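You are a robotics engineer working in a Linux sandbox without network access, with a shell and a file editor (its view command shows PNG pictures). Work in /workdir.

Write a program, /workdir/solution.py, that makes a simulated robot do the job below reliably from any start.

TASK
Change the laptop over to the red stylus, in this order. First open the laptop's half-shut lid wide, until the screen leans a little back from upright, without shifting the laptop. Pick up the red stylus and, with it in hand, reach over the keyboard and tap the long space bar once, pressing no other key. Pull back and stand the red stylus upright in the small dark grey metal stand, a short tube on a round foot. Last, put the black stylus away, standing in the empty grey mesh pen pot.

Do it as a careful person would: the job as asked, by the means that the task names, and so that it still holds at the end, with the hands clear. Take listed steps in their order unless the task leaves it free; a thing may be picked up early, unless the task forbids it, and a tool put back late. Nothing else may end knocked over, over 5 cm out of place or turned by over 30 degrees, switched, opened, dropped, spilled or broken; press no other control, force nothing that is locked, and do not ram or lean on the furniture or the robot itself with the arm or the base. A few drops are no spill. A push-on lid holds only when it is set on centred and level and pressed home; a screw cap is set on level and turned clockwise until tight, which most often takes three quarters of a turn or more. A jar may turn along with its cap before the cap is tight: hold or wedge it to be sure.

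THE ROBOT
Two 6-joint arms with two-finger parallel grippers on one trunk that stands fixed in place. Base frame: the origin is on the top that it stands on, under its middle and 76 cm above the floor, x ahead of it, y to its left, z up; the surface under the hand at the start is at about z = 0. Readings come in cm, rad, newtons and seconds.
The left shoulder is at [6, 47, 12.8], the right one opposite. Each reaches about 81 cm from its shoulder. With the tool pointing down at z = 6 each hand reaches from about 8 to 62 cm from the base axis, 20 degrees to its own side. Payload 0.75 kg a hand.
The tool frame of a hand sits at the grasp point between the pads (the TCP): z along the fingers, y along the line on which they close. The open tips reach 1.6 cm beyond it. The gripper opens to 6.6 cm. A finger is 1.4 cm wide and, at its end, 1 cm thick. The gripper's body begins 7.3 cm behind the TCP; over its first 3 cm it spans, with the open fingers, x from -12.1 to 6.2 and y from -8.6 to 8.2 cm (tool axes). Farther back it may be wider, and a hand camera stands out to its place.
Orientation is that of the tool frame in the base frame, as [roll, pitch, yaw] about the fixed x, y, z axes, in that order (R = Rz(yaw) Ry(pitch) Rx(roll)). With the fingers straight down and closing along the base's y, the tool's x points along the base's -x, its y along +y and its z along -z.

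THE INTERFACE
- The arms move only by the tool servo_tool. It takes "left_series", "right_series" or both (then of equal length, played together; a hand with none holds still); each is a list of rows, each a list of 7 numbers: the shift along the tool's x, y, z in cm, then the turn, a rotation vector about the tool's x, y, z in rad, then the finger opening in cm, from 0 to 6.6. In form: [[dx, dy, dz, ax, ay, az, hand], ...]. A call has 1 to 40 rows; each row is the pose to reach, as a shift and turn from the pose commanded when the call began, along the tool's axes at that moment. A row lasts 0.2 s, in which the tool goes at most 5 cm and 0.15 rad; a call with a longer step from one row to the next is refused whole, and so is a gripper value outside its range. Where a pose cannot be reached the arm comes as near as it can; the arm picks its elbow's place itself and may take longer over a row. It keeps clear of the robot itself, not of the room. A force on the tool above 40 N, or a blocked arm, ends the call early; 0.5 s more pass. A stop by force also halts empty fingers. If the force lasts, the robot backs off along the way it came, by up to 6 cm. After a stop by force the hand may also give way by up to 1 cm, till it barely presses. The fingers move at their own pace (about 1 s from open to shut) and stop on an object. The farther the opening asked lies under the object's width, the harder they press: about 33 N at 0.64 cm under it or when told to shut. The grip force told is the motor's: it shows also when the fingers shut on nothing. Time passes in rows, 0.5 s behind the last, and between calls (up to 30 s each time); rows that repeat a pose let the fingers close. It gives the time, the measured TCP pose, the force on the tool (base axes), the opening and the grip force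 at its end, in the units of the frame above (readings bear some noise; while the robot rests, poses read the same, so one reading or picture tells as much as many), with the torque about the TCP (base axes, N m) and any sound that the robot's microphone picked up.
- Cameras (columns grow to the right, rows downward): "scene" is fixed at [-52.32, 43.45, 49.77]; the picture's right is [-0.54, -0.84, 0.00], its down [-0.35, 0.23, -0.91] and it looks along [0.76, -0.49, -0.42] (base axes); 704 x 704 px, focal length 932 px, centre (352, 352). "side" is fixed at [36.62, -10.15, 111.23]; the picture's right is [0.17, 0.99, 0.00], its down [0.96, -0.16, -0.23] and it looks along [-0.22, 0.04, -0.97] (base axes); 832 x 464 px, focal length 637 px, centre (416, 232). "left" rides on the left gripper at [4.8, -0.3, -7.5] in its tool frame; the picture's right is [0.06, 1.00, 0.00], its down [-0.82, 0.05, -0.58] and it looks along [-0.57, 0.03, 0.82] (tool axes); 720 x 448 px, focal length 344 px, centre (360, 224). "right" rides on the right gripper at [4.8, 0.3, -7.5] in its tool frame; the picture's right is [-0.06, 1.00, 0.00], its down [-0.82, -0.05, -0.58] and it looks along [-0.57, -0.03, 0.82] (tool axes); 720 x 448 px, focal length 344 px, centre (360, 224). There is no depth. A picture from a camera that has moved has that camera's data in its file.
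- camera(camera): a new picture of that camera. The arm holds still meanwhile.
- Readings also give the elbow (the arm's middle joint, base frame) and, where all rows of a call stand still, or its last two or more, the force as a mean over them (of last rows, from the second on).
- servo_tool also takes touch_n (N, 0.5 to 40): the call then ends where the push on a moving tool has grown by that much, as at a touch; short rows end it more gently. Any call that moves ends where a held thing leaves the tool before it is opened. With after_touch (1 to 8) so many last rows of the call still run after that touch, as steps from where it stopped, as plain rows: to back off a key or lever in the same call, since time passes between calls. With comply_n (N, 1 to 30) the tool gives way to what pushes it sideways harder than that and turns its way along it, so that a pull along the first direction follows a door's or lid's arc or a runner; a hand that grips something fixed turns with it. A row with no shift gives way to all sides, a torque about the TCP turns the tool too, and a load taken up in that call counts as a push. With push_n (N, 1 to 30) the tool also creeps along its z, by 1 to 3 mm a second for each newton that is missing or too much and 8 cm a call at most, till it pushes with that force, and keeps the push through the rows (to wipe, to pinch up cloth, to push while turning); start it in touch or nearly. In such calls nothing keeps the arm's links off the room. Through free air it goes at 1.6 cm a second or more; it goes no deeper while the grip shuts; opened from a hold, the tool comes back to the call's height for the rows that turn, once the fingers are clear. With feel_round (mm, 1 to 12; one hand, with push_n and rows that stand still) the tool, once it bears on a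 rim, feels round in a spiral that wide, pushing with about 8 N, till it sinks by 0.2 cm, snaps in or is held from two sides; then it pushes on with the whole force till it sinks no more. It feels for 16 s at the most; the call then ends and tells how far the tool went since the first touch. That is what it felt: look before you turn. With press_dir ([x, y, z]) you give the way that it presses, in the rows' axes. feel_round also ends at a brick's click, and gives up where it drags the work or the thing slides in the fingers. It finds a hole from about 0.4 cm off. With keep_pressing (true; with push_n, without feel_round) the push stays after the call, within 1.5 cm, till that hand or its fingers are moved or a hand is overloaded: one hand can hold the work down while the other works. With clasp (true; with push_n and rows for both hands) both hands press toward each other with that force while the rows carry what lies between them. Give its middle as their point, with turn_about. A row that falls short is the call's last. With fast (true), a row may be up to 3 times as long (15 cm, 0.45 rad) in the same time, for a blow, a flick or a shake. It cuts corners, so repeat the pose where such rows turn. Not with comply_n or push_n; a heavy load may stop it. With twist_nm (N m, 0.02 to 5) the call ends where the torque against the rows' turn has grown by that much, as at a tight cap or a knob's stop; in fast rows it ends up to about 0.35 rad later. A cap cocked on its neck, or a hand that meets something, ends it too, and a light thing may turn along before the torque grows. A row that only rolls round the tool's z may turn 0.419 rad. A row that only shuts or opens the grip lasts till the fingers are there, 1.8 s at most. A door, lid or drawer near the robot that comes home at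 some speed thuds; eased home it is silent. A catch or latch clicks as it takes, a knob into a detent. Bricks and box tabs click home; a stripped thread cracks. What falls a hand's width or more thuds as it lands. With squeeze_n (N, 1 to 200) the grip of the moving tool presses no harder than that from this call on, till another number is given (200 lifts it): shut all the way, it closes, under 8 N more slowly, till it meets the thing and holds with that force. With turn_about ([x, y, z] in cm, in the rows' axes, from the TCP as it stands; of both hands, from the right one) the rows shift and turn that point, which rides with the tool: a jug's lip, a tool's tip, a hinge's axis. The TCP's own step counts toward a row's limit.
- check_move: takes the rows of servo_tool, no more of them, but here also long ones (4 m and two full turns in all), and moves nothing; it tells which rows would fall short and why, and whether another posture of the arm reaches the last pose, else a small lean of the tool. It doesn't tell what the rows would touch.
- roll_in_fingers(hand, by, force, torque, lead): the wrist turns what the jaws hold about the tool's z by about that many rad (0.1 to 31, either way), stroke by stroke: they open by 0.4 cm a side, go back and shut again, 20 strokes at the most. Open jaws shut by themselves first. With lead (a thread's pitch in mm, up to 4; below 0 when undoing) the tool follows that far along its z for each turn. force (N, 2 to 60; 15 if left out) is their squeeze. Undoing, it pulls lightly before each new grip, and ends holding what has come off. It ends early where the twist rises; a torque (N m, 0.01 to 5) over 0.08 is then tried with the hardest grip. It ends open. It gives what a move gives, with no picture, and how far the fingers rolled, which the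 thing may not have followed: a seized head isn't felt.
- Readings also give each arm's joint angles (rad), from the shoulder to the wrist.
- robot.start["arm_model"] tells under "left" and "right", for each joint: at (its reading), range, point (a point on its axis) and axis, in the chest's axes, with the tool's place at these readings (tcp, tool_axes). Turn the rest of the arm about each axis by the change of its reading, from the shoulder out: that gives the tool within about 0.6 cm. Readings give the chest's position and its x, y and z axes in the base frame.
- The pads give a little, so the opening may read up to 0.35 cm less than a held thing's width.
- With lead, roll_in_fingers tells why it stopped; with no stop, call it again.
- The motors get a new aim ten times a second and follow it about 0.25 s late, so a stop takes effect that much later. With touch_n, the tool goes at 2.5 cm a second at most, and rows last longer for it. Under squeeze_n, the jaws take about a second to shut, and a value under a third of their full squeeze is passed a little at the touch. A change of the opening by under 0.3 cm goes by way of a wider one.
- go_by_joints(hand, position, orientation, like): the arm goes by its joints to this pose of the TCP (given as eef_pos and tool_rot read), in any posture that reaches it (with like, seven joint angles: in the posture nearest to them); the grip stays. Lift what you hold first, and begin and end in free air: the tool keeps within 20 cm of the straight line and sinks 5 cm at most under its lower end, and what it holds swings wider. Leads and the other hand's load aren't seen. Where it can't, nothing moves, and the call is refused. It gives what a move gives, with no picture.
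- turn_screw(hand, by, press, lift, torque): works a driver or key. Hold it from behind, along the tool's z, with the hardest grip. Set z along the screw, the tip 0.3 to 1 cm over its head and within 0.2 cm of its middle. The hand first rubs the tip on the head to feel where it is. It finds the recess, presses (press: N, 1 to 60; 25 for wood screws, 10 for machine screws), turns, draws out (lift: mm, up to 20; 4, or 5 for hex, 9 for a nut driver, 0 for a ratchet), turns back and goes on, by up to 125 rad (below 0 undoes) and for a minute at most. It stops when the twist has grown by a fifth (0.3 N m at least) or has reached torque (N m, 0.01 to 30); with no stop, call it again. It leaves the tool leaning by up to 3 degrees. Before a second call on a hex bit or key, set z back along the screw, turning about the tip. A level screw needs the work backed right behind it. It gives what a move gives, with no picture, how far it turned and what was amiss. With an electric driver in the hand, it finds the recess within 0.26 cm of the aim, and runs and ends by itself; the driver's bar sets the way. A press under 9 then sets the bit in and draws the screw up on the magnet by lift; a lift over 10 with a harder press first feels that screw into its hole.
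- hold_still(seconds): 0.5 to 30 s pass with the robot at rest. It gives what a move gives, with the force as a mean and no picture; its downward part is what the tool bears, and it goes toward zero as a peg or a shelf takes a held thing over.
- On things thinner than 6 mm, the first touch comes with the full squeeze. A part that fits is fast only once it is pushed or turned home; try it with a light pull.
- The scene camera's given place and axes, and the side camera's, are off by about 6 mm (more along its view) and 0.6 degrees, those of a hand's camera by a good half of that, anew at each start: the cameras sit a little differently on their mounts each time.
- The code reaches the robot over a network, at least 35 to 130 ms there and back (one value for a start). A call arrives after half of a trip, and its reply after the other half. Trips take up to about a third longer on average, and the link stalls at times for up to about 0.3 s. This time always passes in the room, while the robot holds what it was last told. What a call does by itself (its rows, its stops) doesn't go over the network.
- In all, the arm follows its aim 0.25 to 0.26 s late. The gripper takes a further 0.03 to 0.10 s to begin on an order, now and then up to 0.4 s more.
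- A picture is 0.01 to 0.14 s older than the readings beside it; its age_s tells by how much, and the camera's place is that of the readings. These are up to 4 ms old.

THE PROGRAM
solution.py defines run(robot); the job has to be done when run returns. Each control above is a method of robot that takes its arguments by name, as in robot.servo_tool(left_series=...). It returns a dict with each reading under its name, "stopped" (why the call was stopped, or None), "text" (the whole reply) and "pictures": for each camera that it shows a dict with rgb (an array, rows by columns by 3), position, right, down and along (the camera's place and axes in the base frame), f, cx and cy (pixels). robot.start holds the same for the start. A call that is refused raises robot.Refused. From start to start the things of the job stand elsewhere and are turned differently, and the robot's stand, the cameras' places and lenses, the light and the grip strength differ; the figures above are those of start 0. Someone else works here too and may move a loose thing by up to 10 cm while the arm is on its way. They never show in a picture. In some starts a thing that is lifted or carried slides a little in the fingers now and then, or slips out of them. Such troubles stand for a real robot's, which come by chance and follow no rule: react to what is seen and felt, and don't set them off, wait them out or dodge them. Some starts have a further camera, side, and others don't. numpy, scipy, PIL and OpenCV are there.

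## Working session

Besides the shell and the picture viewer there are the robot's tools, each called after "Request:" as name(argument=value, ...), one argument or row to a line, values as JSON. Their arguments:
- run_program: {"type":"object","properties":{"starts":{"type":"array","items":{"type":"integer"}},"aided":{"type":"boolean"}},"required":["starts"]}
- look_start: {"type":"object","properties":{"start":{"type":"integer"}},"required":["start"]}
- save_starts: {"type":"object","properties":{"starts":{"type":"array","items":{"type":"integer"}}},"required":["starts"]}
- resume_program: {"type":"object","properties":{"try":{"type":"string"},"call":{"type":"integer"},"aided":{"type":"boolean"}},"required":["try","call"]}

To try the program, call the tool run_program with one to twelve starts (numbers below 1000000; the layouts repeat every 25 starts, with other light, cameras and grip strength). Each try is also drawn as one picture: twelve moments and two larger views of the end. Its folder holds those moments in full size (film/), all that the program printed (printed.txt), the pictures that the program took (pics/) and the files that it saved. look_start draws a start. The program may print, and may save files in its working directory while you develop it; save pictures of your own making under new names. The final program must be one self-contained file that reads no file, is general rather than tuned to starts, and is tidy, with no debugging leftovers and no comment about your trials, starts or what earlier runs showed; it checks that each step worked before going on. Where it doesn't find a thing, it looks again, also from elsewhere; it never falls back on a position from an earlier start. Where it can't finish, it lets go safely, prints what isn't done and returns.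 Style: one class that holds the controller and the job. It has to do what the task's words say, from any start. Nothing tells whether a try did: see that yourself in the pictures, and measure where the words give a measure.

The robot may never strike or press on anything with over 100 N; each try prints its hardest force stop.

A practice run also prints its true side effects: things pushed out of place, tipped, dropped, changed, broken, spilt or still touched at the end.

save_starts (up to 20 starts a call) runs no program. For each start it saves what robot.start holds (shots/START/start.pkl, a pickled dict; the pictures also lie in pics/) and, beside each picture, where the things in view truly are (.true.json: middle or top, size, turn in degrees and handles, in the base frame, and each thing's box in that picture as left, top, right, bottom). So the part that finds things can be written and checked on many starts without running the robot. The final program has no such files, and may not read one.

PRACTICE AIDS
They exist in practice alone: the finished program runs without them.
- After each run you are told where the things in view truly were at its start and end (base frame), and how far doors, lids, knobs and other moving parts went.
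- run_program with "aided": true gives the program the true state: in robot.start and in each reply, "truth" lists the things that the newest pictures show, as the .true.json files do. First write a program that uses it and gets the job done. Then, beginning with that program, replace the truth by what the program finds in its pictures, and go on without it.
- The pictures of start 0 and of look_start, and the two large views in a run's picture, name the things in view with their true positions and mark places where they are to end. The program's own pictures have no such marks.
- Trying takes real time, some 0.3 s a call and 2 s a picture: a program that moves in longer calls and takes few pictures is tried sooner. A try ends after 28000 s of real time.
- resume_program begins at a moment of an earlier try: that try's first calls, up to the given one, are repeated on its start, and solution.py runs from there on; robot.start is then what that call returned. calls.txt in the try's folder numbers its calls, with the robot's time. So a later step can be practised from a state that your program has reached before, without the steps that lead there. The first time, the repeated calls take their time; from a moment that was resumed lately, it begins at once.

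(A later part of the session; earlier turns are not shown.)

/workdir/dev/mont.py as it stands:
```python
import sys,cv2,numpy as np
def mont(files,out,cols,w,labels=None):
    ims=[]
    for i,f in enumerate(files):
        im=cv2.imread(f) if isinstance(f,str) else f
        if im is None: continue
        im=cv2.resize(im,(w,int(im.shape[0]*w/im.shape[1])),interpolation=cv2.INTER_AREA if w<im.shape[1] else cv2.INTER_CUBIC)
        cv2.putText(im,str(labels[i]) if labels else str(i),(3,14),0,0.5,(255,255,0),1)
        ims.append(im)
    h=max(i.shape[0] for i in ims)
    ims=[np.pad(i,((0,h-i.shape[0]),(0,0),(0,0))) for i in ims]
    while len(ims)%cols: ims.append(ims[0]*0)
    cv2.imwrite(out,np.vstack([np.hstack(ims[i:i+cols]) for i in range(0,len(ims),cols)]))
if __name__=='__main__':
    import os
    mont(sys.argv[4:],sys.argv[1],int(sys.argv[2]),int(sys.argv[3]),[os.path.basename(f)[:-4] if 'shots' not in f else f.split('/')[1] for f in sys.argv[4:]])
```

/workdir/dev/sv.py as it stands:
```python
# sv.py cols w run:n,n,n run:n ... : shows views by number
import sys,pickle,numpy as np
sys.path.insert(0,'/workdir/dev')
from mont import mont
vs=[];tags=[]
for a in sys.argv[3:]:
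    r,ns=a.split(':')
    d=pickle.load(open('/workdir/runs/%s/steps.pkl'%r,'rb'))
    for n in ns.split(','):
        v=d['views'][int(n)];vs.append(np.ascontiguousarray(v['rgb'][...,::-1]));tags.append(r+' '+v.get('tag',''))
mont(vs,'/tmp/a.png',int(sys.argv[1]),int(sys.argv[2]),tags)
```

Request:
run_program(
  starts=[211,302,304,306,310,314,315,316,318,319,321,323],
)

```text
start 211: the program ran to its end; ended at 333 s after 291 calls; force stops 0; side effects: none; picture: runs/031_start211/film.png
truly, at the start (base frame, cm): laptop lid middle [47.2, 10.2, 7.8], turned to 35.0 degrees (shut 0.0, open 105.0); stylus middle [12.8, -2.0, 0.5], turned -121.0 degrees; space bar middle [44.5, 12.3, 1.1], slid to -0.0 (shut 0.0, open 0.1); stylus stand top [28.9, -21.7, 0.8], turned -21.0 degrees; stylus middle [12.8, 14.6, 0.5], turned 142.0 degrees; pens top [46.8, -21.6, 0.4], turned -55.0 degrees; stylus stand middle [28.9, -21.7, 2.5], turned -21.0 degrees; trackpad middle [38.5, 9.4, 0.8], slid to -0.0 (shut 0.0, open 0.1); computer mouse middle [17.5, -26.0, 1.9], turned 6.0 degrees; left alt key middle [44.0, 18.0, 1.1], slid to -0.0 (shut 0.0, open 0.1); pen pot middle [46.8, -21.6, 4.9], turned -55.0 degrees; fn key middle [43.8, 19.9, 1.1], slid to -0.0 (shut 0.0, open 0.1); right alt key middle [45.0, 6.6, 1.1], slid to -0.0 (shut 0.0, open 0.1); left ctrl key middle [43.6, 22.3, 1.1], slid to -0.0 (shut 0.0, open 0.1); letter c key middle [46.2, 14.9, 1.1], slid to -0.0 (shut 0.0, open 0.1); letter v key middle [46.4, 13.0, 1.1], slid to -0.0 (shut 0.0, open 0.1)
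truly, at the end (base frame, cm): laptop lid middle [59.1, 11.2, 11.7], turned to 103.4 degrees (shut 0.0, open 105.0); stylus middle [29.0, -21.7, 6.9], turned -13.0 degrees; space bar middle [44.5, 12.3, 1.1], slid to -0.0 (shut 0.0, open 0.1); stylus stand top [28.5, -21.7, 0.8], turned -22.0 degrees; stylus middle [46.4, -19.6, 6.2], turned 95.0 degrees; pens top [46.8, -21.6, 0.4], turned -55.0 degrees; mug middle [38.0, -46.0, 5.3], turned 115.0 degrees; coaster middle [38.8, -47.6, 0.3], turned -90.0 degrees; memory card middle [24.2, -36.5, 0.1], turned -20.0 degrees; teaspoon middle [40.0, -55.5, 0.7], turned -6.0 degrees; sticky notes middle [51.0, -52.0, 0.5], turned -76.0 degrees; computer mouse middle [17.5, -26.0, 1.9], turned 6.0 degrees; stylus stand middle [28.5, -21.7, 2.5], turned -22.0 degrees; notebook middle [23.0, -70.0, 0.7], turned -98.0 degrees; kitchen timer dial middle [43.0, -73.0, 4.8], turned to 0.0 degrees (shut 0.0, open 355.0); pen pot middle [46.8, -21.6, 4.9], turned -55.0 degrees
truly, parts that move: laptop lid turns from 0 (shut) to 105 (open) degrees: 35 at the start, 35 to 103.4 on the way, 103.4 at the end; space bar slides from 0 (shut) to 1 (open) mm: -0 at the start, -0 to -0 on the way, -0 at the end; trackpad slides from 0 (shut) to 1 (open) mm: -0 at the start, -0 to -0 on the way, -0 at the end; left alt key slides from 0 (shut) to 1 (open) mm: -0 at the start, -0 to -0 on the way, -0 at the end; fn key slides from 0 (shut) to 1 (open) mm: -0 at the start, -0 to -0 on the way, -0 at the end; right alt key slides from 0 (shut) to 1 (open) mm: -0 at the start, -0 to -0 on the way, -0 at the end; left ctrl key slides from 0 (shut) to 1 (open) mm: -0 at the start, -0 to -0 on the way, -0 at the end; letter c key slides from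 0 (shut) to 1 (open) mm: -0 at the start, -0 to -0 on the way, -0 at the end
All steps are done.

start 302: the program ran to its end; ended at 334 s after 295 calls; force stops 0; side effects: none; picture: runs/031_start302/film.png
truly, at the start (base frame, cm): laptop lid middle [42.2, 15.2, 7.8], turned to 35.0 degrees (shut 0.0, open 105.0); stylus middle [10.3, 3.2, 0.5], turned -72.0 degrees; space bar middle [39.5, 17.3, 1.1], slid to -0.0 (shut 0.0, open 0.1); stylus stand top [28.7, -9.2, 0.8], turned -82.0 degrees; stylus middle [15.8, 28.1, 0.5], turned -69.0 degrees; pens top [40.1, -25.5, 0.4], turned 113.0 degrees; mug middle [33.0, -41.0, 5.3], turned 115.0 degrees; coaster middle [33.8, -42.6, 0.3], turned -90.0 degrees; teaspoon middle [35.0, -50.5, 0.7], turned -6.0 degrees; lid middle [53.0, -71.0, 21.0], turned -90.0 degrees; kitchen timer dial middle [38.0, -68.0, 4.8], turned to 0.0 degrees (shut 0.0, open 355.0); sticky notes middle [46.0, -47.0, 0.5], turned -76.0 degrees; trackpad middle [33.5, 14.4, 0.8], slid to -0.0 (shut 0.0, open 0.1); left alt key middle [39.0, 23.0, 1.1], slid to -0.0 (shut 0.0, open 0.1); fn key middle [38.8, 24.9, 1.1], slid to -0.0 (shut 0.0, open 0.1); left ctrl key middle [38.6, 27.3, 1.1], slid to -0.0 (shut 0.0, open 0.1)
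truly, at the end (base frame, cm): laptop lid middle [54.2, 16.2, 11.7], turned to 103.8 degrees (shut 0.0, open 105.0); stylus middle [28.5, -8.8, 6.9], turned 143.0 degrees; space bar middle [39.5, 17.3, 1.1], slid to -0.0 (shut 0.0, open 0.1); stylus stand top [28.6, -9.1, 0.8], turned -82.0 degrees; stylus middle [41.0, -26.9, 6.1], turned -33.0 degrees; pens top [40.1, -25.8, 0.4], turned 114.0 degrees; mug middle [33.0, -41.0, 5.3], turned 115.0 degrees; coaster middle [33.8, -42.6, 0.3], turned -90.0 degrees; teaspoon middle [35.0, -50.5, 0.7], turned -6.0 degrees; charging plug middle [30.0, 57.6, 0.4], turned -180.0 degrees; lid middle [53.0, -71.0, 21.0], turned -90.0 degrees; kitchen timer dial middle [38.0, -68.0, 4.8], turned to 0.0 degrees (shut 0.0, open 355.0); sticky notes middle [46.0, -47.0, 0.5], turned -76.0 degrees; pen pot middle [40.1, -25.8, 4.9], turned 114.0 degrees; charging cord middle [22.3, 63.4, 0.2]; memory card middle [19.2, -31.5, 0.1], turned -20.0 degrees
truly, parts that move: laptop lid turns from 0 (shut) to 105 (open) degrees: 35 at the start, 35 to 103.8 on the way, 103.8 at the end; space bar slides from 0 (shut) to 1 (open) mm: -0 at the start, -0 to -0 on the way, -0 at the end; kitchen timer dial turns from 0 (shut) to 355 (open) degrees: 0 at the start, 0 to 0 on the way, 0 at the end; trackpad slides from 0 (shut) to 1 (open) mm: -0 at the start, -0 to -0 on the way, -0 at the end; left alt key slides from 0 (shut) to 1 (open) mm: -0 at the start, -0 to -0 on the way, -0 at the end; fn key slides from 0 (shut) to 1 (open) mm: -0 at the start, -0 to -0 on the way, -0 at the end; left ctrl key slides from 0 (shut) to 1 (open) mm: -0 at the start, -0 to -0 on the way, -0 at the end; left shift key slides from 0 (shut) to 1 (open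) mm: -0 at the start, -0 to -0 on the way, -0 at the end
All steps are done.

start 304: the program ran to its end; ended at 268 s after 214 calls; force stops 0; side effects: none; picture: runs/031_start304/film.png
truly, at the start (base frame, cm): laptop lid middle [42.2, 15.2, 7.8], turned to 35.0 degrees (shut 0.0, open 105.0); stylus middle [12.7, 7.7, 0.5], turned 65.0 degrees; space bar middle [39.5, 17.3, 1.1], slid to -0.0 (shut 0.0, open 0.1); stylus stand top [13.1, -4.5, 0.8], turned -174.0 degrees; stylus middle [23.8, 11.6, 0.5], turned -98.0 degrees; pens top [41.8, -23.3, 0.4], turned -50.0 degrees; mug middle [33.0, -41.0, 5.3], turned 115.0 degrees; trackpad middle [33.5, 14.4, 0.8], slid to -0.0 (shut 0.0, open 0.1); coaster middle [33.8, -42.6, 0.3], turned -90.0 degrees; teaspoon middle [35.0, -50.5, 0.7], turned -6.0 degrees; left alt key middle [39.0, 23.0, 1.1], slid to -0.0 (shut 0.0, open 0.1); fn key middle [38.8, 24.9, 1.1], slid to -0.0 (shut 0.0, open 0.1); letter c key middle [41.2, 19.9, 1.1], slid to -0.0 (shut 0.0, open 0.1); letter x key middle [41.0, 21.8, 1.1], slid to -0.0 (shut 0.0, open 0.1); letter v key middle [41.4, 18.0, 1.1], slid to -0.0 (shut 0.0, open 0.1); letter z key middle [40.9, 23.7, 1.1], slid to -0.0 (shut 0.0, open 0.1)
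truly, at the end (base frame, cm): laptop lid middle [54.2, 16.2, 11.7], turned to 103.8 degrees (shut 0.0, open 105.0); stylus middle [13.5, -4.4, 6.9], turned -6.0 degrees; space bar middle [39.5, 17.3, 1.1], slid to -0.0 (shut 0.0, open 0.1); stylus stand top [13.0, -4.4, 0.8], turned -174.0 degrees; stylus middle [43.9, -23.7, 6.4], turned -1.0 degrees; pens top [41.9, -23.3, 0.4], turned -50.0 degrees; mug middle [33.0, -41.0, 5.3], turned 115.0 degrees; coaster middle [33.8, -42.6, 0.3], turned -90.0 degrees; teaspoon middle [35.0, -50.5, 0.7], turned -6.0 degrees; charging plug middle [30.0, 57.6, 0.4], turned -180.0 degrees; kitchen timer dial middle [38.0, -68.0, 4.8], turned to 0.0 degrees (shut 0.0, open 355.0); sticky notes middle [46.0, -47.0, 0.5], turned -76.0 degrees; charging cord middle [22.3, 63.4, 0.2]; memory card middle [19.2, -31.5, 0.1], turned -20.0 degrees; kitchen timer middle [38.0, -68.0, 1.7], turned -100.0 degrees; notebook middle [18.0, -65.0, 0.7], turned -98.0 degrees
truly, parts that move: laptop lid turns from 0 (shut) to 105 (open) degrees: 35 at the start, 35 to 103.8 on the way, 103.8 at the end; space bar slides from 0 (shut) to 1 (open) mm: -0 at the start, -0 to -0 on the way, -0 at the end; trackpad slides from 0 (shut) to 1 (open) mm: -0 at the start, -0 to -0 on the way, -0 at the end; left alt key slides from 0 (shut) to 1 (open) mm: -0 at the start, -0 to -0 on the way, -0 at the end; fn key slides from 0 (shut) to 1 (open) mm: -0 at the start, -0 to -0 on the way, -0 at the end; letter c key slides from 0 (shut) to 1 (open) mm: -0 at the start, -0 to -0 on the way, -0 at the end; letter x key slides from 0 (shut) to 1 (open) mm: -0 at the start, -0 to -0 on the way, -0 at the end; letter v key slides from 0 (shut) to 1 (open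) mm: -0 at the start, -0 to -0 on the way, -0 at the end
All steps are done.

start 306: the program ran to its end; ended at 307 s after 258 calls; force stops 0; side effects: none; picture: runs/031_start306/film.png
truly, at the start (base frame, cm): laptop lid middle [42.2, 10.2, 7.8], turned to 35.0 degrees (shut 0.0, open 105.0); stylus middle [24.0, 2.3, 0.5], turned -98.0 degrees; space bar middle [39.5, 12.3, 1.1], slid to -0.0 (shut 0.0, open 0.1); stylus stand top [16.2, -2.1, 0.8], turned -134.0 degrees; stylus middle [7.3, 18.4, 0.5], turned 17.0 degrees; pens top [26.2, -28.0, 0.4], turned -30.0 degrees; left alt key middle [39.0, 18.0, 1.1], slid to -0.0 (shut 0.0, open 0.1); fn key middle [38.8, 19.9, 1.1], slid to -0.0 (shut 0.0, open 0.1); left ctrl key middle [38.6, 22.3, 1.1], slid to -0.0 (shut 0.0, open 0.1); trackpad middle [33.5, 9.4, 0.8], slid to -0.0 (shut 0.0, open 0.1); letter z key middle [40.9, 18.7, 1.1], slid to -0.0 (shut 0.0, open 0.1); letter x key middle [41.0, 16.8, 1.1], slid to -0.0 (shut 0.0, open 0.1); letter c key middle [41.2, 14.9, 1.1], slid to -0.0 (shut 0.0, open 0.1); left shift key middle [40.6, 21.8, 1.1], slid to -0.0 (shut 0.0, open 0.1); letter v key middle [41.4, 13.0, 1.1], slid to -0.0 (shut 0.0, open 0.1); letter s key middle [42.9, 17.9, 1.2], slid to -0.0 (shut 0.0, open 0.1)
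truly, at the end (base frame, cm): laptop lid middle [54.2, 11.2, 11.7], turned to 104.1 degrees (shut 0.0, open 105.0); stylus middle [16.0, -2.4, 6.9], turned -76.0 degrees; space bar middle [39.5, 12.3, 1.1], slid to -0.0 (shut 0.0, open 0.1); stylus stand top [16.2, -2.1, 0.8], turned -134.0 degrees; stylus middle [24.4, -29.3, 6.3], turned -164.0 degrees; pens top [26.4, -28.7, 0.4], turned -29.0 degrees; mug middle [33.0, -46.0, 5.3], turned 115.0 degrees; coaster middle [33.8, -47.6, 0.3], turned -90.0 degrees; charging plug middle [30.0, 52.6, 0.4], turned -180.0 degrees; teaspoon middle [35.0, -55.5, 0.7], turned -6.0 degrees; pen pot middle [26.4, -28.7, 4.9], turned -29.0 degrees; charging cord middle [22.3, 58.4, 0.2]; memory card middle [19.2, -36.5, 0.1], turned -20.0 degrees; sticky notes middle [46.0, -52.0, 0.5], turned -76.0 degrees; lid middle [53.0, -76.0, 21.0], turned -90.0 degrees; kitchen timer dial middle [38.0, -73.0, 4.8], turned to 0.0 degrees (shut 0.0, open 355.0)
truly, parts that move: laptop lid turns from 0 (shut) to 105 (open) degrees: 35 at the start, 35 to 104.1 on the way, 104.1 at the end; space bar slides from 0 (shut) to 1 (open) mm: -0 at the start, -0 to -0 on the way, -0 at the end; left alt key slides from 0 (shut) to 1 (open) mm: -0 at the start, -0 to -0 on the way, -0 at the end; fn key slides from 0 (shut) to 1 (open) mm: -0 at the start, -0 to -0 on the way, -0 at the end; left ctrl key slides from 0 (shut) to 1 (open) mm: -0 at the start, -0 to -0 on the way, -0 at the end; trackpad slides from 0 (shut) to 1 (open) mm: -0 at the start, -0 to -0 on the way, -0 at the end; letter z key slides from 0 (shut) to 1 (open) mm: -0 at the start, -0 to -0 on the way, -0 at the end; letter x key slides from 0 (shut) to 1 (open) mm: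 -0 at the start, -0 to -0 on the way, -0 at the end
All steps are done.

start 310: the program ran to its end; ended at 295 s after 252 calls; force stops 0; side effects: none; picture: runs/031_start310/film.png
truly, at the start (base frame, cm): laptop lid middle [42.2, 5.2, 7.8], turned to 35.0 degrees (shut 0.0, open 105.0); stylus middle [20.3, 2.8, 0.5], turned 39.0 degrees; space bar middle [39.5, 7.3, 1.1], slid to -0.0 (shut 0.0, open 0.1); stylus stand top [21.7, -13.4, 0.8], turned 180.0 degrees; stylus middle [11.6, 24.7, 0.5], turned 139.0 degrees; pens top [46.6, -25.5, 0.4], turned -64.0 degrees; stylus stand middle [21.7, -13.4, 2.5], turned 180.0 degrees; trackpad middle [33.5, 4.4, 0.8], slid to -0.0 (shut 0.0, open 0.1); left alt key middle [39.0, 13.0, 1.1], slid to -0.0 (shut 0.0, open 0.1); letter c key middle [41.2, 9.9, 1.1], slid to -0.0 (shut 0.0, open 0.1); letter v key middle [41.4, 8.0, 1.1], slid to -0.0 (shut 0.0, open 0.1); right arrow key middle [40.3, -7.9, 1.1], slid to -0.0 (shut 0.0, open 0.1); letter b key middle [41.5, 6.1, 1.1], slid to -0.0 (shut 0.0, open 0.1); down arrow key middle [40.2, -6.0, 1.1], slid to -0.0 (shut 0.0, open 0.1); left arrow key middle [40.0, -4.1, 1.1], slid to -0.0 (shut 0.0, open 0.1); up arrow key middle [41.1, -5.9, 1.1], slid to -0.0 (shut 0.0, open 0.1)
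truly, at the end (base frame, cm): laptop lid middle [54.2, 6.2, 11.6], turned to 104.2 degrees (shut 0.0, open 105.0); stylus middle [21.8, -13.7, 6.9], turned -146.0 degrees; space bar middle [39.5, 7.3, 1.1], slid to -0.0 (shut 0.0, open 0.1); stylus stand top [21.8, -13.4, 0.8], turned 179.0 degrees; stylus middle [45.8, -23.8, 6.3], turned 99.0 degrees; pens top [46.6, -25.5, 0.4], turned -64.0 degrees; mug middle [33.0, -51.0, 5.3], turned 115.0 degrees; charging plug middle [30.0, 47.6, 0.4], turned 180.0 degrees; coaster middle [33.7, -52.6, 0.3], turned -90.0 degrees; charging cord middle [22.3, 53.4, 0.2]; teaspoon middle [35.0, -60.5, 0.7], turned -6.0 degrees; sticky notes middle [46.0, -57.0, 0.5], turned -76.0 degrees; computer mouse middle [12.5, -31.0, 1.9], turned 6.0 degrees; pen pot middle [46.6, -25.5, 4.9], turned -64.0 degrees; power bank middle [16.5, 67.0, 1.2], turned -90.0 degrees; blue cap middle [55.5, 57.1, 1.8], turned 2.0 degrees
truly, parts that move: laptop lid turns from 0 (shut) to 105 (open) degrees: 35 at the start, 35 to 104.2 on the way, 104.2 at the end; space bar slides from 0 (shut) to 1 (open) mm: -0 at the start, -0 to -0 on the way, -0 at the end; trackpad slides from 0 (shut) to 1 (open) mm: -0 at the start, -0 to -0 on the way, -0 at the end; left alt key slides from 0 (shut) to 1 (open) mm: -0 at the start, -0 to -0 on the way, -0 at the end; letter c key slides from 0 (shut) to 1 (open) mm: -0 at the start, -0 to -0 on the way, -0 at the end; letter v key slides from 0 (shut) to 1 (open) mm: -0 at the start, -0 to -0 on the way, -0 at the end; right arrow key slides from 0 (shut) to 1 (open) mm: -0 at the start, -0 to -0 on the way, -0 at the end; letter b key slides from 0 (shut) to 1 (open) mm: -0 at the start, -0 to -0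 on the way, -0 at the end
All steps are done.

start 314: the program ran to its end; ended at 298 s after 251 calls; force stops 0; side effects: none; picture: runs/031_start314/film.png
truly, at the start (base frame, cm): laptop lid middle [42.2, 10.2, 7.8], turned to 35.0 degrees (shut 0.0, open 105.0); stylus middle [20.3, -1.6, 0.5], turned 135.0 degrees; space bar middle [39.5, 12.3, 1.1], slid to -0.0 (shut 0.0, open 0.1); stylus stand top [2.8, -13.5, 0.8], turned 85.0 degrees; stylus middle [16.0, 25.3, 0.5], turned -114.0 degrees; pens top [44.8, -27.1, 0.4], turned -126.0 degrees; mug middle [33.0, -46.0, 5.3], turned 115.0 degrees; coaster middle [33.8, -47.6, 0.3], turned -90.0 degrees; trackpad middle [33.5, 9.4, 0.8], slid to -0.0 (shut 0.0, open 0.1); teaspoon middle [35.0, -55.5, 0.7], turned -6.0 degrees; left alt key middle [39.0, 18.0, 1.1], slid to -0.0 (shut 0.0, open 0.1); fn key middle [38.8, 19.9, 1.1], slid to -0.0 (shut 0.0, open 0.1); letter c key middle [41.2, 14.9, 1.1], slid to -0.0 (shut 0.0, open 0.1); left ctrl key middle [38.6, 22.3, 1.1], slid to -0.0 (shut 0.0, open 0.1); letter x key middle [41.0, 16.8, 1.1], slid to -0.0 (shut 0.0, open 0.1); letter v key middle [41.4, 13.0, 1.1], slid to -0.0 (shut 0.0, open 0.1)
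truly, at the end (base frame, cm): laptop lid middle [54.2, 11.2, 11.7], turned to 104.0 degrees (shut 0.0, open 105.0); stylus middle [3.1, -13.4, 6.9], turned 75.0 degrees; space bar middle [39.5, 12.3, 1.1], slid to -0.0 (shut 0.0, open 0.1); stylus stand top [2.8, -13.6, 0.8], turned 85.0 degrees; stylus middle [46.6, -27.3, 6.3], turned 6.0 degrees; pens top [44.8, -27.1, 0.4], turned -126.0 degrees; mug middle [33.0, -46.0, 5.3], turned 115.0 degrees; coaster middle [33.8, -47.6, 0.3], turned -90.0 degrees; charging plug middle [30.0, 52.6, 0.4], turned -180.0 degrees; teaspoon middle [35.0, -55.5, 0.7], turned -6.0 degrees; charging cord middle [22.3, 58.4, 0.2]; memory card middle [19.2, -36.5, 0.1], turned -20.0 degrees; sticky notes middle [46.0, -52.0, 0.5], turned -76.0 degrees; pen pot middle [44.8, -27.1, 4.9], turned -126.0 degrees; kitchen timer dial middle [38.0, -73.0, 4.8], turned to 0.0 degrees (shut 0.0, open 355.0); tumbler middle [52.0, -64.0, 4.6], turned -90.0 degrees
truly, parts that move: laptop lid turns from 0 (shut) to 105 (open) degrees: 35 at the start, 35 to 104 on the way, 104 at the end; space bar slides from 0 (shut) to 1 (open) mm: -0 at the start, -0 to -0 on the way, -0 at the end; trackpad slides from 0 (shut) to 1 (open) mm: -0 at the start, -0 to -0 on the way, -0 at the end; left alt key slides from 0 (shut) to 1 (open) mm: -0 at the start, -0 to -0 on the way, -0 at the end; fn key slides from 0 (shut) to 1 (open) mm: -0 at the start, -0 to -0 on the way, -0 at the end; letter c key slides from 0 (shut) to 1 (open) mm: -0 at the start, -0 to -0 on the way, -0 at the end; left ctrl key slides from 0 (shut) to 1 (open) mm: -0 at the start, -0 to -0 on the way, -0 at the end; letter x key slides from 0 (shut) to 1 (open) mm: -0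 at the start, -0 to -0 on the way, -0 at the end
All steps are done.

start 315: the program ran to its end; ended at 255 s after 218 calls; force stops 0; side effects: none; picture: runs/031_start315/film.png
truly, at the start (base frame, cm): laptop lid middle [42.2, 10.2, 7.8], turned to 35.0 degrees (shut 0.0, open 105.0); stylus middle [8.6, 6.5, 0.5], turned 72.0 degrees; space bar middle [39.5, 12.3, 1.1], slid to -0.0 (shut 0.0, open 0.1); stylus stand top [19.7, -8.1, 0.8], turned 145.0 degrees; stylus middle [8.9, 19.9, 0.5], turned -115.0 degrees; pens top [44.8, -18.9, 0.4], turned -140.0 degrees; mug middle [33.0, -46.0, 5.3], turned 115.0 degrees; coaster middle [33.8, -47.6, 0.3], turned -90.0 degrees; trackpad middle [33.5, 9.4, 0.8], slid to -0.0 (shut 0.0, open 0.1); teaspoon middle [35.0, -55.5, 0.7], turned -6.0 degrees; left alt key middle [39.0, 18.0, 1.1], slid to -0.0 (shut 0.0, open 0.1); fn key middle [38.8, 19.9, 1.1], slid to -0.0 (shut 0.0, open 0.1); right alt key middle [40.0, 6.6, 1.1], slid to -0.0 (shut 0.0, open 0.1); letter c key middle [41.2, 14.9, 1.1], slid to -0.0 (shut 0.0, open 0.1); letter v key middle [41.4, 13.0, 1.1], slid to -0.0 (shut 0.0, open 0.1); letter x key middle [41.0, 16.8, 1.1], slid to -0.0 (shut 0.0, open 0.1)
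truly, at the end (base frame, cm): laptop lid middle [54.2, 11.2, 11.7], turned to 103.8 degrees (shut 0.0, open 105.0); stylus middle [19.8, -8.5, 6.9], turned -117.0 degrees; space bar middle [39.5, 12.3, 1.1], slid to -0.0 (shut 0.0, open 0.1); stylus stand top [19.7, -8.1, 0.8], turned 144.0 degrees; stylus middle [45.4, -16.9, 6.4], turned 62.0 degrees; pens top [44.8, -18.8, 0.4], turned -140.0 degrees; mug middle [33.0, -46.0, 5.3], turned 115.0 degrees; coaster middle [33.8, -47.6, 0.3], turned -90.0 degrees; teaspoon middle [35.0, -55.5, 0.7], turned -6.0 degrees; memory card middle [19.2, -36.5, 0.1], turned -20.0 degrees; sticky notes middle [46.0, -52.0, 0.5], turned -76.0 degrees; lid middle [53.0, -76.0, 21.0], turned -90.0 degrees; kitchen timer dial middle [38.0, -73.0, 4.8], turned to 0.0 degrees (shut 0.0, open 355.0); tumbler middle [52.0, -64.0, 4.6], turned -90.0 degrees; kitchen timer middle [38.0, -73.0, 1.7], turned -100.0 degrees; notebook middle [18.0, -70.0, 0.7], turned -98.0 degrees
truly, parts that move: laptop lid turns from 0 (shut) to 105 (open) degrees: 35 at the start, 35 to 103.8 on the way, 103.8 at the end; space bar slides from 0 (shut) to 1 (open) mm: -0 at the start, -0 to -0 on the way, -0 at the end; trackpad slides from 0 (shut) to 1 (open) mm: -0 at the start, -0 to -0 on the way, -0 at the end; left alt key slides from 0 (shut) to 1 (open) mm: -0 at the start, -0 to -0 on the way, -0 at the end; fn key slides from 0 (shut) to 1 (open) mm: -0 at the start, -0 to -0 on the way, -0 at the end; right alt key slides from 0 (shut) to 1 (open) mm: -0 at the start, -0 to -0 on the way, -0 at the end; letter c key slides from 0 (shut) to 1 (open) mm: -0 at the start, -0 to -0 on the way, -0 at the end; letter v key slides from 0 (shut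) to 1 (open) mm: -0 at the start, -0 to -0 on the way, -0 at the end
All steps are done.

start 316: the program ran to its end; ended at 309 s after 255 calls; force stops 0; side effects: none; picture: runs/031_start316/film.png
truly, at the start (base frame, cm): laptop lid middle [42.2, 15.2, 7.8], turned to 35.0 degrees (shut 0.0, open 105.0); stylus middle [19.0, 10.6, 0.5], turned -159.0 degrees; space bar middle [39.5, 17.3, 1.1], slid to -0.0 (shut 0.0, open 0.1); stylus stand top [22.7, -13.2, 0.8], turned -153.0 degrees; stylus middle [14.6, 26.1, 0.5], turned -171.0 degrees; pens top [37.8, -18.4, 0.4], turned -44.0 degrees; mug middle [33.0, -41.0, 5.3], turned 115.0 degrees; coaster middle [33.8, -42.6, 0.3], turned -90.0 degrees; teaspoon middle [35.0, -50.5, 0.7], turned -6.0 degrees; trackpad middle [33.5, 14.4, 0.8], slid to -0.0 (shut 0.0, open 0.1); left alt key middle [39.0, 23.0, 1.1], slid to -0.0 (shut 0.0, open 0.1); fn key middle [38.8, 24.9, 1.1], slid to -0.0 (shut 0.0, open 0.1); left ctrl key middle [38.6, 27.3, 1.1], slid to -0.0 (shut 0.0, open 0.1); letter z key middle [40.9, 23.7, 1.1], slid to -0.0 (shut 0.0, open 0.1); letter x key middle [41.0, 21.8, 1.1], slid to -0.0 (shut 0.0, open 0.1); letter c key middle [41.2, 19.9, 1.1], slid to -0.0 (shut 0.0, open 0.1)
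truly, at the end (base frame, cm): laptop lid middle [54.2, 16.2, 11.6], turned to 104.2 degrees (shut 0.0, open 105.0); stylus middle [23.2, -13.3, 6.9], turned -21.0 degrees; space bar middle [39.5, 17.3, 1.1], slid to -0.0 (shut 0.0, open 0.1); stylus stand top [22.7, -13.2, 0.8], turned -153.0 degrees; stylus middle [36.9, -16.6, 6.2], turned 108.0 degrees; pens top [37.8, -18.4, 0.4], turned -44.0 degrees; mug middle [33.0, -41.0, 5.3], turned 115.0 degrees; coaster middle [33.8, -42.6, 0.3], turned -90.0 degrees; teaspoon middle [35.0, -50.5, 0.7], turned -6.0 degrees; charging plug middle [30.0, 57.6, 0.4], turned -180.0 degrees; lid middle [53.0, -71.0, 21.0], turned -90.0 degrees; sticky notes middle [46.0, -47.0, 0.5], turned -76.0 degrees; kitchen timer dial middle [38.0, -68.0, 4.8], turned to 0.0 degrees (shut 0.0, open 355.0); memory card middle [19.2, -31.5, 0.1], turned -20.0 degrees; charging cord middle [22.3, 63.4, 0.2]; kitchen timer middle [38.0, -68.0, 1.7], turned -100.0 degrees
truly, parts that move: laptop lid turns from 0 (shut) to 105 (open) degrees: 35 at the start, 35 to 104.2 on the way, 104.2 at the end; space bar slides from 0 (shut) to 1 (open) mm: -0 at the start, -0 to -0 on the way, -0 at the end; trackpad slides from 0 (shut) to 1 (open) mm: -0 at the start, -0 to -0 on the way, -0 at the end; left alt key slides from 0 (shut) to 1 (open) mm: -0 at the start, -0 to -0 on the way, -0 at the end; fn key slides from 0 (shut) to 1 (open) mm: -0 at the start, -0 to -0 on the way, -0 at the end; left ctrl key slides from 0 (shut) to 1 (open) mm: -0 at the start, -0 to -0 on the way, -0 at the end; letter z key slides from 0 (shut) to 1 (open) mm: -0 at the start, -0 to -0 on the way, -0 at the end; letter x key slides from 0 (shut) to 1 (open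) mm: -0 at the start, -0 to -0 on the way, -0 at the end
All steps are done.

start 318: the program ran to its end; ended at 276 s after 222 calls; force stops 0; side effects: none; picture: runs/031_start318/film.png
truly, at the start (base frame, cm): laptop lid middle [47.2, 10.2, 7.8], turned to 35.0 degrees (shut 0.0, open 105.0); stylus middle [14.1, 3.9, 0.5], turned -145.0 degrees; space bar middle [44.5, 12.3, 1.1], slid to -0.0 (shut 0.0, open 0.1); stylus stand top [30.8, -11.1, 0.8], turned -92.0 degrees; stylus middle [25.4, 12.8, 0.5], turned -115.0 degrees; pens top [50.8, -16.1, 0.4], turned 179.0 degrees; mug middle [38.0, -46.0, 5.3], turned 115.0 degrees; coaster middle [38.8, -47.6, 0.3], turned -90.0 degrees; memory card middle [24.2, -36.5, 0.1], turned -20.0 degrees; left ctrl key middle [43.6, 22.3, 1.1], slid to -0.0 (shut 0.0, open 0.1); fn key middle [43.8, 19.9, 1.1], slid to -0.0 (shut 0.0, open 0.1); left alt key middle [44.0, 18.0, 1.1], slid to -0.0 (shut 0.0, open 0.1); trackpad middle [38.5, 9.4, 0.8], slid to -0.0 (shut 0.0, open 0.1); teaspoon middle [40.0, -55.5, 0.7], turned -6.0 degrees; left shift key middle [45.6, 21.8, 1.1], slid to -0.0 (shut 0.0, open 0.1); letter z key middle [45.9, 18.7, 1.1], slid to -0.0 (shut 0.0, open 0.1)
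truly, at the end (base frame, cm): laptop lid middle [59.1, 11.2, 11.7], turned to 103.5 degrees (shut 0.0, open 105.0); stylus middle [31.0, -10.8, 6.8], turned 32.0 degrees; space bar middle [44.5, 12.3, 1.1], slid to -0.0 (shut 0.0, open 0.1); stylus stand top [30.8, -11.1, 0.8], turned -92.0 degrees; stylus middle [52.5, -14.9, 6.2], turned 61.0 degrees; pens top [50.9, -16.1, 0.4], turned 179.0 degrees; mug middle [38.0, -46.0, 5.3], turned 115.0 degrees; coaster middle [38.8, -47.6, 0.3], turned -90.0 degrees; charging plug middle [35.0, 52.6, 0.4], turned -180.0 degrees; memory card middle [24.2, -36.5, 0.1], turned -20.0 degrees; charging cord middle [27.3, 58.4, 0.2]; teaspoon middle [40.0, -55.5, 0.7], turned -6.0 degrees; sticky notes middle [51.0, -52.0, 0.5], turned -76.0 degrees; computer mouse middle [17.5, -26.0, 1.9], turned 6.0 degrees; notebook middle [23.0, -70.0, 0.7], turned -98.0 degrees; kitchen timer dial middle [43.0, -73.0, 4.8], turned to 0.0 degrees (shut 0.0, open 355.0)
truly, parts that move: laptop lid turns from 0 (shut) to 105 (open) degrees: 35 at the start, 35 to 103.5 on the way, 103.5 at the end; space bar slides from 0 (shut) to 1 (open) mm: -0 at the start, -0 to -0 on the way, -0 at the end; left ctrl key slides from 0 (shut) to 1 (open) mm: -0 at the start, -0 to -0 on the way, -0 at the end; fn key slides from 0 (shut) to 1 (open) mm: -0 at the start, -0 to -0 on the way, -0 at the end; left alt key slides from 0 (shut) to 1 (open) mm: -0 at the start, -0 to -0 on the way, -0 at the end; trackpad slides from 0 (shut) to 1 (open) mm: -0 at the start, -0 to -0 on the way, -0 at the end; left shift key slides from 0 (shut) to 1 (open) mm: -0 at the start, -0 to -0 on the way, -0 at the end; letter z key slides from 0 (shut) to 1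 (open) mm: -0 at the start, -0 to -0 on the way, -0 at the end
All steps are done.

start 319: the program ran to its end; ended at 312 s after 251 calls; force stops 0; side effects: none; picture: runs/031_start319/film.png
truly, at the start (base frame, cm): laptop lid middle [47.2, 5.2, 7.8], turned to 35.0 degrees (shut 0.0, open 105.0); stylus middle [28.2, 0.2, 0.5], turned 98.0 degrees; space bar middle [44.5, 7.3, 1.1], slid to -0.0 (shut 0.0, open 0.1); stylus stand top [15.8, -4.5, 0.8], turned -52.0 degrees; stylus middle [24.0, 19.3, 0.5], turned 68.0 degrees; pens top [32.1, -23.7, 0.4], turned -6.0 degrees; pen pot middle [32.1, -23.7, 4.9], turned -6.0 degrees; stylus stand middle [15.8, -4.5, 2.5], turned -52.0 degrees; trackpad middle [38.5, 4.4, 0.8], slid to -0.0 (shut 0.0, open 0.1); fn key middle [43.8, 14.9, 1.1], slid to -0.0 (shut 0.0, open 0.1); left alt key middle [44.0, 13.0, 1.1], slid to -0.0 (shut 0.0, open 0.1); left ctrl key middle [43.6, 17.3, 1.1], slid to -0.0 (shut 0.0, open 0.1); right arrow key middle [45.3, -7.9, 1.1], slid to -0.0 (shut 0.0, open 0.1); computer mouse middle [17.5, -31.0, 1.9], turned 6.0 degrees; down arrow key middle [45.2, -6.0, 1.1], slid to -0.0 (shut 0.0, open 0.1); letter z key middle [45.9, 13.7, 1.1], slid to -0.0 (shut 0.0, open 0.1)
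truly, at the end (base frame, cm): laptop lid middle [59.1, 6.2, 11.7], turned to 103.6 degrees (shut 0.0, open 105.0); stylus middle [16.0, -4.9, 6.9], turned -65.0 degrees; space bar middle [44.5, 7.3, 1.1], slid to -0.0 (shut 0.0, open 0.1); stylus stand top [15.8, -4.4, 0.8], turned -52.0 degrees; stylus middle [32.4, -21.9, 6.2], turned 65.0 degrees; pens top [32.1, -23.7, 0.4], turned -6.0 degrees; mug middle [38.0, -51.0, 5.3], turned 115.0 degrees; memory card middle [24.2, -41.5, 0.1], turned -20.0 degrees; charging cord middle [27.3, 53.4, 0.2]; coaster middle [38.7, -52.6, 0.3], turned -90.0 degrees; computer mouse middle [17.5, -31.0, 1.9], turned 6.0 degrees; pen pot middle [32.1, -23.7, 4.9], turned -6.0 degrees; teaspoon middle [40.0, -60.5, 0.7], turned -6.0 degrees; power bank middle [21.5, 67.0, 1.2], turned -90.0 degrees; sticky notes middle [51.0, -57.0, 0.5], turned -76.0 degrees; notebook middle [23.0, -75.0, 0.7], turned -98.0 degrees
truly, parts that move: laptop lid turns from 0 (shut) to 105 (open) degrees: 35 at the start, 35 to 103.6 on the way, 103.6 at the end; space bar slides from 0 (shut) to 1 (open) mm: -0 at the start, -0 to -0 on the way, -0 at the end; trackpad slides from 0 (shut) to 1 (open) mm: -0 at the start, -0 to -0 on the way, -0 at the end; fn key slides from 0 (shut) to 1 (open) mm: -0 at the start, -0 to -0 on the way, -0 at the end; left alt key slides from 0 (shut) to 1 (open) mm: -0 at the start, -0 to -0 on the way, -0 at the end; left ctrl key slides from 0 (shut) to 1 (open) mm: -0 at the start, -0 to -0 on the way, -0 at the end; right arrow key slides from 0 (shut) to 1 (open) mm: -0 at the start, -0 to -0 on the way, -0 at the end; down arrow key slides from 0 (shut) to 1 (open) mm: -0 at the start, -0 to -0 on the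 way, -0 at the end
All steps are done.

start 321: the program ran to its end; ended at 303 s after 264 calls; force stops 0; side effects: none; picture: runs/031_start321/film.png
truly, at the start (base frame, cm): laptop lid middle [47.2, 5.2, 7.8], turned to 35.0 degrees (shut 0.0, open 105.0); stylus middle [15.3, 0.1, 0.5], turned -7.0 degrees; space bar middle [44.5, 7.3, 1.1], slid to -0.0 (shut 0.0, open 0.1); stylus stand top [26.8, -16.0, 0.8], turned 6.0 degrees; stylus middle [16.5, 26.3, 0.5], turned 83.0 degrees; pens top [49.6, -33.1, 0.4], turned -110.0 degrees; stylus stand middle [26.8, -16.0, 2.5], turned 6.0 degrees; trackpad middle [38.5, 4.4, 0.8], slid to -0.0 (shut 0.0, open 0.1); left alt key middle [44.0, 13.0, 1.1], slid to -0.0 (shut 0.0, open 0.1); fn key middle [43.8, 14.9, 1.1], slid to -0.0 (shut 0.0, open 0.1); left ctrl key middle [43.6, 17.3, 1.1], slid to -0.0 (shut 0.0, open 0.1); down arrow key middle [45.2, -6.0, 1.1], slid to -0.0 (shut 0.0, open 0.1); right arrow key middle [45.3, -7.9, 1.1], slid to -0.0 (shut 0.0, open 0.1); left arrow key middle [45.0, -4.1, 1.1], slid to -0.0 (shut 0.0, open 0.1); up arrow key middle [46.1, -5.9, 1.1], slid to -0.0 (shut 0.0, open 0.1); right ctrl key middle [45.3, -2.2, 1.1], slid to -0.0 (shut 0.0, open 0.1)
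truly, at the end (base frame, cm): laptop lid middle [59.2, 6.2, 11.7], turned to 103.7 degrees (shut 0.0, open 105.0); stylus middle [26.8, -15.6, 6.9], turned 142.0 degrees; space bar middle [44.5, 7.3, 1.1], slid to -0.0 (shut 0.0, open 0.1); stylus stand top [26.8, -16.0, 0.8], turned 6.0 degrees; stylus middle [50.8, -31.6, 6.3], turned 50.0 degrees; pens top [49.6, -33.1, 0.4], turned -110.0 degrees; mug middle [38.0, -51.0, 5.3], turned 115.0 degrees; charging plug middle [35.0, 47.6, 0.4], turned 180.0 degrees; charging cord middle [27.3, 53.4, 0.2]; memory card middle [24.2, -41.5, 0.1], turned -20.0 degrees; coaster middle [38.7, -52.6, 0.3], turned -90.0 degrees; computer mouse middle [17.5, -31.0, 1.9], turned 6.0 degrees; teaspoon middle [40.0, -60.5, 0.7], turned -6.0 degrees; pen pot middle [49.6, -33.1, 4.9], turned -110.0 degrees; power bank middle [21.5, 67.0, 1.2], turned -90.0 degrees; sticky notes middle [51.0, -57.0, 0.5], turned -76.0 degrees
truly, parts that move: laptop lid turns from 0 (shut) to 105 (open) degrees: 35 at the start, 35 to 103.7 on the way, 103.7 at the end; space bar slides from 0 (shut) to 1 (open) mm: -0 at the start, -0 to -0 on the way, -0 at the end; trackpad slides from 0 (shut) to 1 (open) mm: -0 at the start, -0 to -0 on the way, -0 at the end; left alt key slides from 0 (shut) to 1 (open) mm: -0 at the start, -0 to -0 on the way, -0 at the end; fn key slides from 0 (shut) to 1 (open) mm: -0 at the start, -0 to -0 on the way, -0 at the end; left ctrl key slides from 0 (shut) to 1 (open) mm: -0 at the start, -0 to -0 on the way, -0 at the end; down arrow key slides from 0 (shut) to 1 (open) mm: -0 at the start, -0 to -0 on the way, -0 at the end; right arrow key slides from 0 (shut) to 1 (open) mm: -0 at the start, -0 to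 -0 on the way, -0 at the end
All steps are done.

start 323: the program ran to its end; ended at 290 s after 251 calls; force stops 0; side effects: none; picture: runs/031_start323/film.png
truly, at the start (base frame, cm): laptop lid middle [42.2, 15.2, 7.8], turned to 35.0 degrees (shut 0.0, open 105.0); stylus middle [9.5, 12.4, 0.5], turned 178.0 degrees; space bar middle [39.5, 17.3, 1.1], slid to -0.0 (shut 0.0, open 0.1); stylus stand top [30.5, -8.8, 0.8], turned -92.0 degrees; stylus middle [5.4, 23.0, 0.5], turned -14.0 degrees; pens top [29.6, -26.9, 0.4], turned -147.0 degrees; mug middle [33.0, -41.0, 5.3], turned 115.0 degrees; coaster middle [33.8, -42.6, 0.3], turned -90.0 degrees; trackpad middle [33.5, 14.4, 0.8], slid to -0.0 (shut 0.0, open 0.1); teaspoon middle [35.0, -50.5, 0.7], turned -6.0 degrees; left alt key middle [39.0, 23.0, 1.1], slid to -0.0 (shut 0.0, open 0.1); fn key middle [38.8, 24.9, 1.1], slid to -0.0 (shut 0.0, open 0.1); left ctrl key middle [38.6, 27.3, 1.1], slid to -0.0 (shut 0.0, open 0.1); letter x key middle [41.0, 21.8, 1.1], slid to -0.0 (shut 0.0, open 0.1); letter c key middle [41.2, 19.9, 1.1], slid to -0.0 (shut 0.0, open 0.1); letter z key middle [40.9, 23.7, 1.1], slid to -0.0 (shut 0.0, open 0.1)
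truly, at the end (base frame, cm): laptop lid middle [54.2, 16.2, 11.7], turned to 104.0 degrees (shut 0.0, open 105.0); stylus middle [30.5, -9.0, 6.9], turned -105.0 degrees; space bar middle [39.5, 17.3, 1.1], slid to -0.0 (shut 0.0, open 0.1); stylus stand top [30.5, -8.8, 0.8], turned -93.0 degrees; stylus middle [28.8, -25.5, 6.1], turned 113.0 degrees; pens top [29.6, -26.9, 0.4], turned -147.0 degrees; mug middle [33.0, -41.0, 5.3], turned 115.0 degrees; coaster middle [33.8, -42.6, 0.3], turned -90.0 degrees; teaspoon middle [35.0, -50.5, 0.7], turned -6.0 degrees; charging plug middle [30.0, 57.6, 0.4], turned -180.0 degrees; pen pot middle [29.6, -26.9, 4.9], turned -147.0 degrees; lid middle [53.0, -71.0, 21.0], turned -90.0 degrees; kitchen timer dial middle [38.0, -68.0, 4.8], turned to 0.0 degrees (shut 0.0, open 355.0); sticky notes middle [46.0, -47.0, 0.5], turned -76.0 degrees; charging cord middle [22.3, 63.4, 0.2]; memory card middle [19.2, -31.5, 0.1], turned -20.0 degrees
truly, parts that move: laptop lid turns from 0 (shut) to 105 (open) degrees: 35 at the start, 35 to 104 on the way, 104 at the end; space bar slides from 0 (shut) to 1 (open) mm: -0 at the start, -0 to -0 on the way, -0 at the end; trackpad slides from 0 (shut) to 1 (open) mm: -0 at the start, -0 to -0 on the way, -0 at the end; left alt key slides from 0 (shut) to 1 (open) mm: -0 at the start, -0 to -0 on the way, -0 at the end; fn key slides from 0 (shut) to 1 (open) mm: -0 at the start, -0 to -0 on the way, -0 at the end; left ctrl key slides from 0 (shut) to 1 (open) mm: -0 at the start, -0 to -0 on the way, -0 at the end; letter x key slides from 0 (shut) to 1 (open) mm: -0 at the start, -0 to -0 on the way, -0 at the end; letter c key slides from 0 (shut) to 1 (open) mm: -0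 at the start, -0 to -0 on the way, -0 at the end
All steps are done.
```

```bash
cd /workdir; python3 dev/scan.py 031; for d in runs/031*; do echo $d $(grep -c '#lower' $d/log.txt); done | tr '\n' ' '
```

```text
== 031_start211 clicks 1 stow 0.60 0.65 lid 35.3 103.5 picks 4 333  real 625
== 031_start302 clicks 1 stow 0.63 0.46 lid 35.1 103.9 picks 4 334  real 637
    309 measure_held v41 -> True [-0.96 -0.03 -0.04 -3.53 0.95] q0.34
== 031_start304 clicks 1 stow 0.65 0.49 lid 34.7 102.3 picks 2 268  real 560
== 031_start306 clicks 1 stow 0.70 0.45 lid 35.0 105.0 picks 3 307  real 631
    178 measure_held v25 -> True [-0.03 -0.03 0.03 0.06 0.06] q0.29
== 031_start310 clicks 1 stow 0.59 0.59 lid 34.8 104.6 picks 3 295  real 590
== 031_start314 clicks 1 stow 0.65 0.49 lid 34.9 104.9 picks 3 298  real 620
== 031_start315 clicks 1 stow 0.62 0.58 lid 34.6 104.9 picks 2 255  real 571
== 031_start316 clicks 1 stow 0.60 0.59 lid 35.1 104.9 picks 3 308  real 615
== 031_start318 clicks 1 stow 0.60 0.55 lid 34.9 103.8 picks 2 276  real 538
    204 find stand v27 [30.78 -10.76] -> True [30.65 -10.96] [0.31, 0.3]
== 031_start319 clicks 1 stow 0.64 0.59 lid 35.2 103.7 picks 3 312  real 593
== 031_start321 clicks 1 stow 0.62 0.62 lid 35.2 103.8 picks 3 303  real 587
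== 031_start323 clicks 1 stow 0.57 0.60 lid 34.9 104.6 picks 3 290  real 609
runs/031_start211 0 runs/031_start302 0 runs/031_start304 0 runs/031_start306 0 runs/031_start310 0 runs/031_start314 0 runs/031_start315 0 runs/031_start316 0 runs/031_start318 0 runs/031_start319 0 runs/031_start321 0 runs/031_start323 0 
```

```bash
cd /workdir; tail -12 runs/031_start306/log.txt | cut -c1-150; tail -9 runs/031_start302/log.txt | cut -c1-150; cd dev; python3 sv.py 2 600 031_start306:36,37,38 031_start318:27
```

```text
 269     grip right . -> w 0.79
 272     measure_held v35 -> True [-0.19 -0.    0.04 -0.29  0.29] q0.45
 276    approach . -> line_up -0.17/-0.17 right 22
 278    measure_held v36 -> True [-0.01  0.02  0.02 -0.07  0.03] q0.48
 278    find pot v36 [ 26.3  -28.06] -> True [ 26.45 -28.63] [0.68, 0.67]
 282     #settle line_up miss [-0.12  0.   -0.04] F [1. 1. 5.] lag [-1. -3.  1.  1. -1. -2.]
 283    measure_held v37 -> True [-0.03 -0.01  0.01  0.02  0.06] q0.34
 283    find pot v37 [ 26.45 -28.63] -> True [ 26.46 -28.56] [0.89, 0.48]
 285     #settle line_up miss [-0.01  0.    0.01] F [-10.  -6.  -4.] lag [-3.  4. 10. -3. -1. -7.]
 305   stands_in black v38 -> True 0.45
 305  let_go
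 307  real 631
 303    measure_held v40 -> True [-0.09  0.01  0.02  0.03 -0.13] q0.35
 303    find pot v40 [ 40.4  -25.64] -> True [ 40.35 -25.68] [0.97, 0.96]
 308     #settle line_up miss [-0.07 -0.18  0.11] F [2. 2. 6.] lag [-5.  6. -7. 11.  5. -7.]
 309    measure_held v41 -> True [-0.96 -0.03 -0.04 -3.53  0.95] q0.34
 309    find pot v41 [ 40.35 -25.68] -> True [ 40.34 -25.62] [0.98]
 311     #settle line_up miss [ 0.09 -0.1  -0.  ] F [10. 11.  2.] lag [-3. 30. -3. 12.  4. -9.]
 331   stands_in black v42 -> True 0.46
 331  let_go
 334  real 637
```

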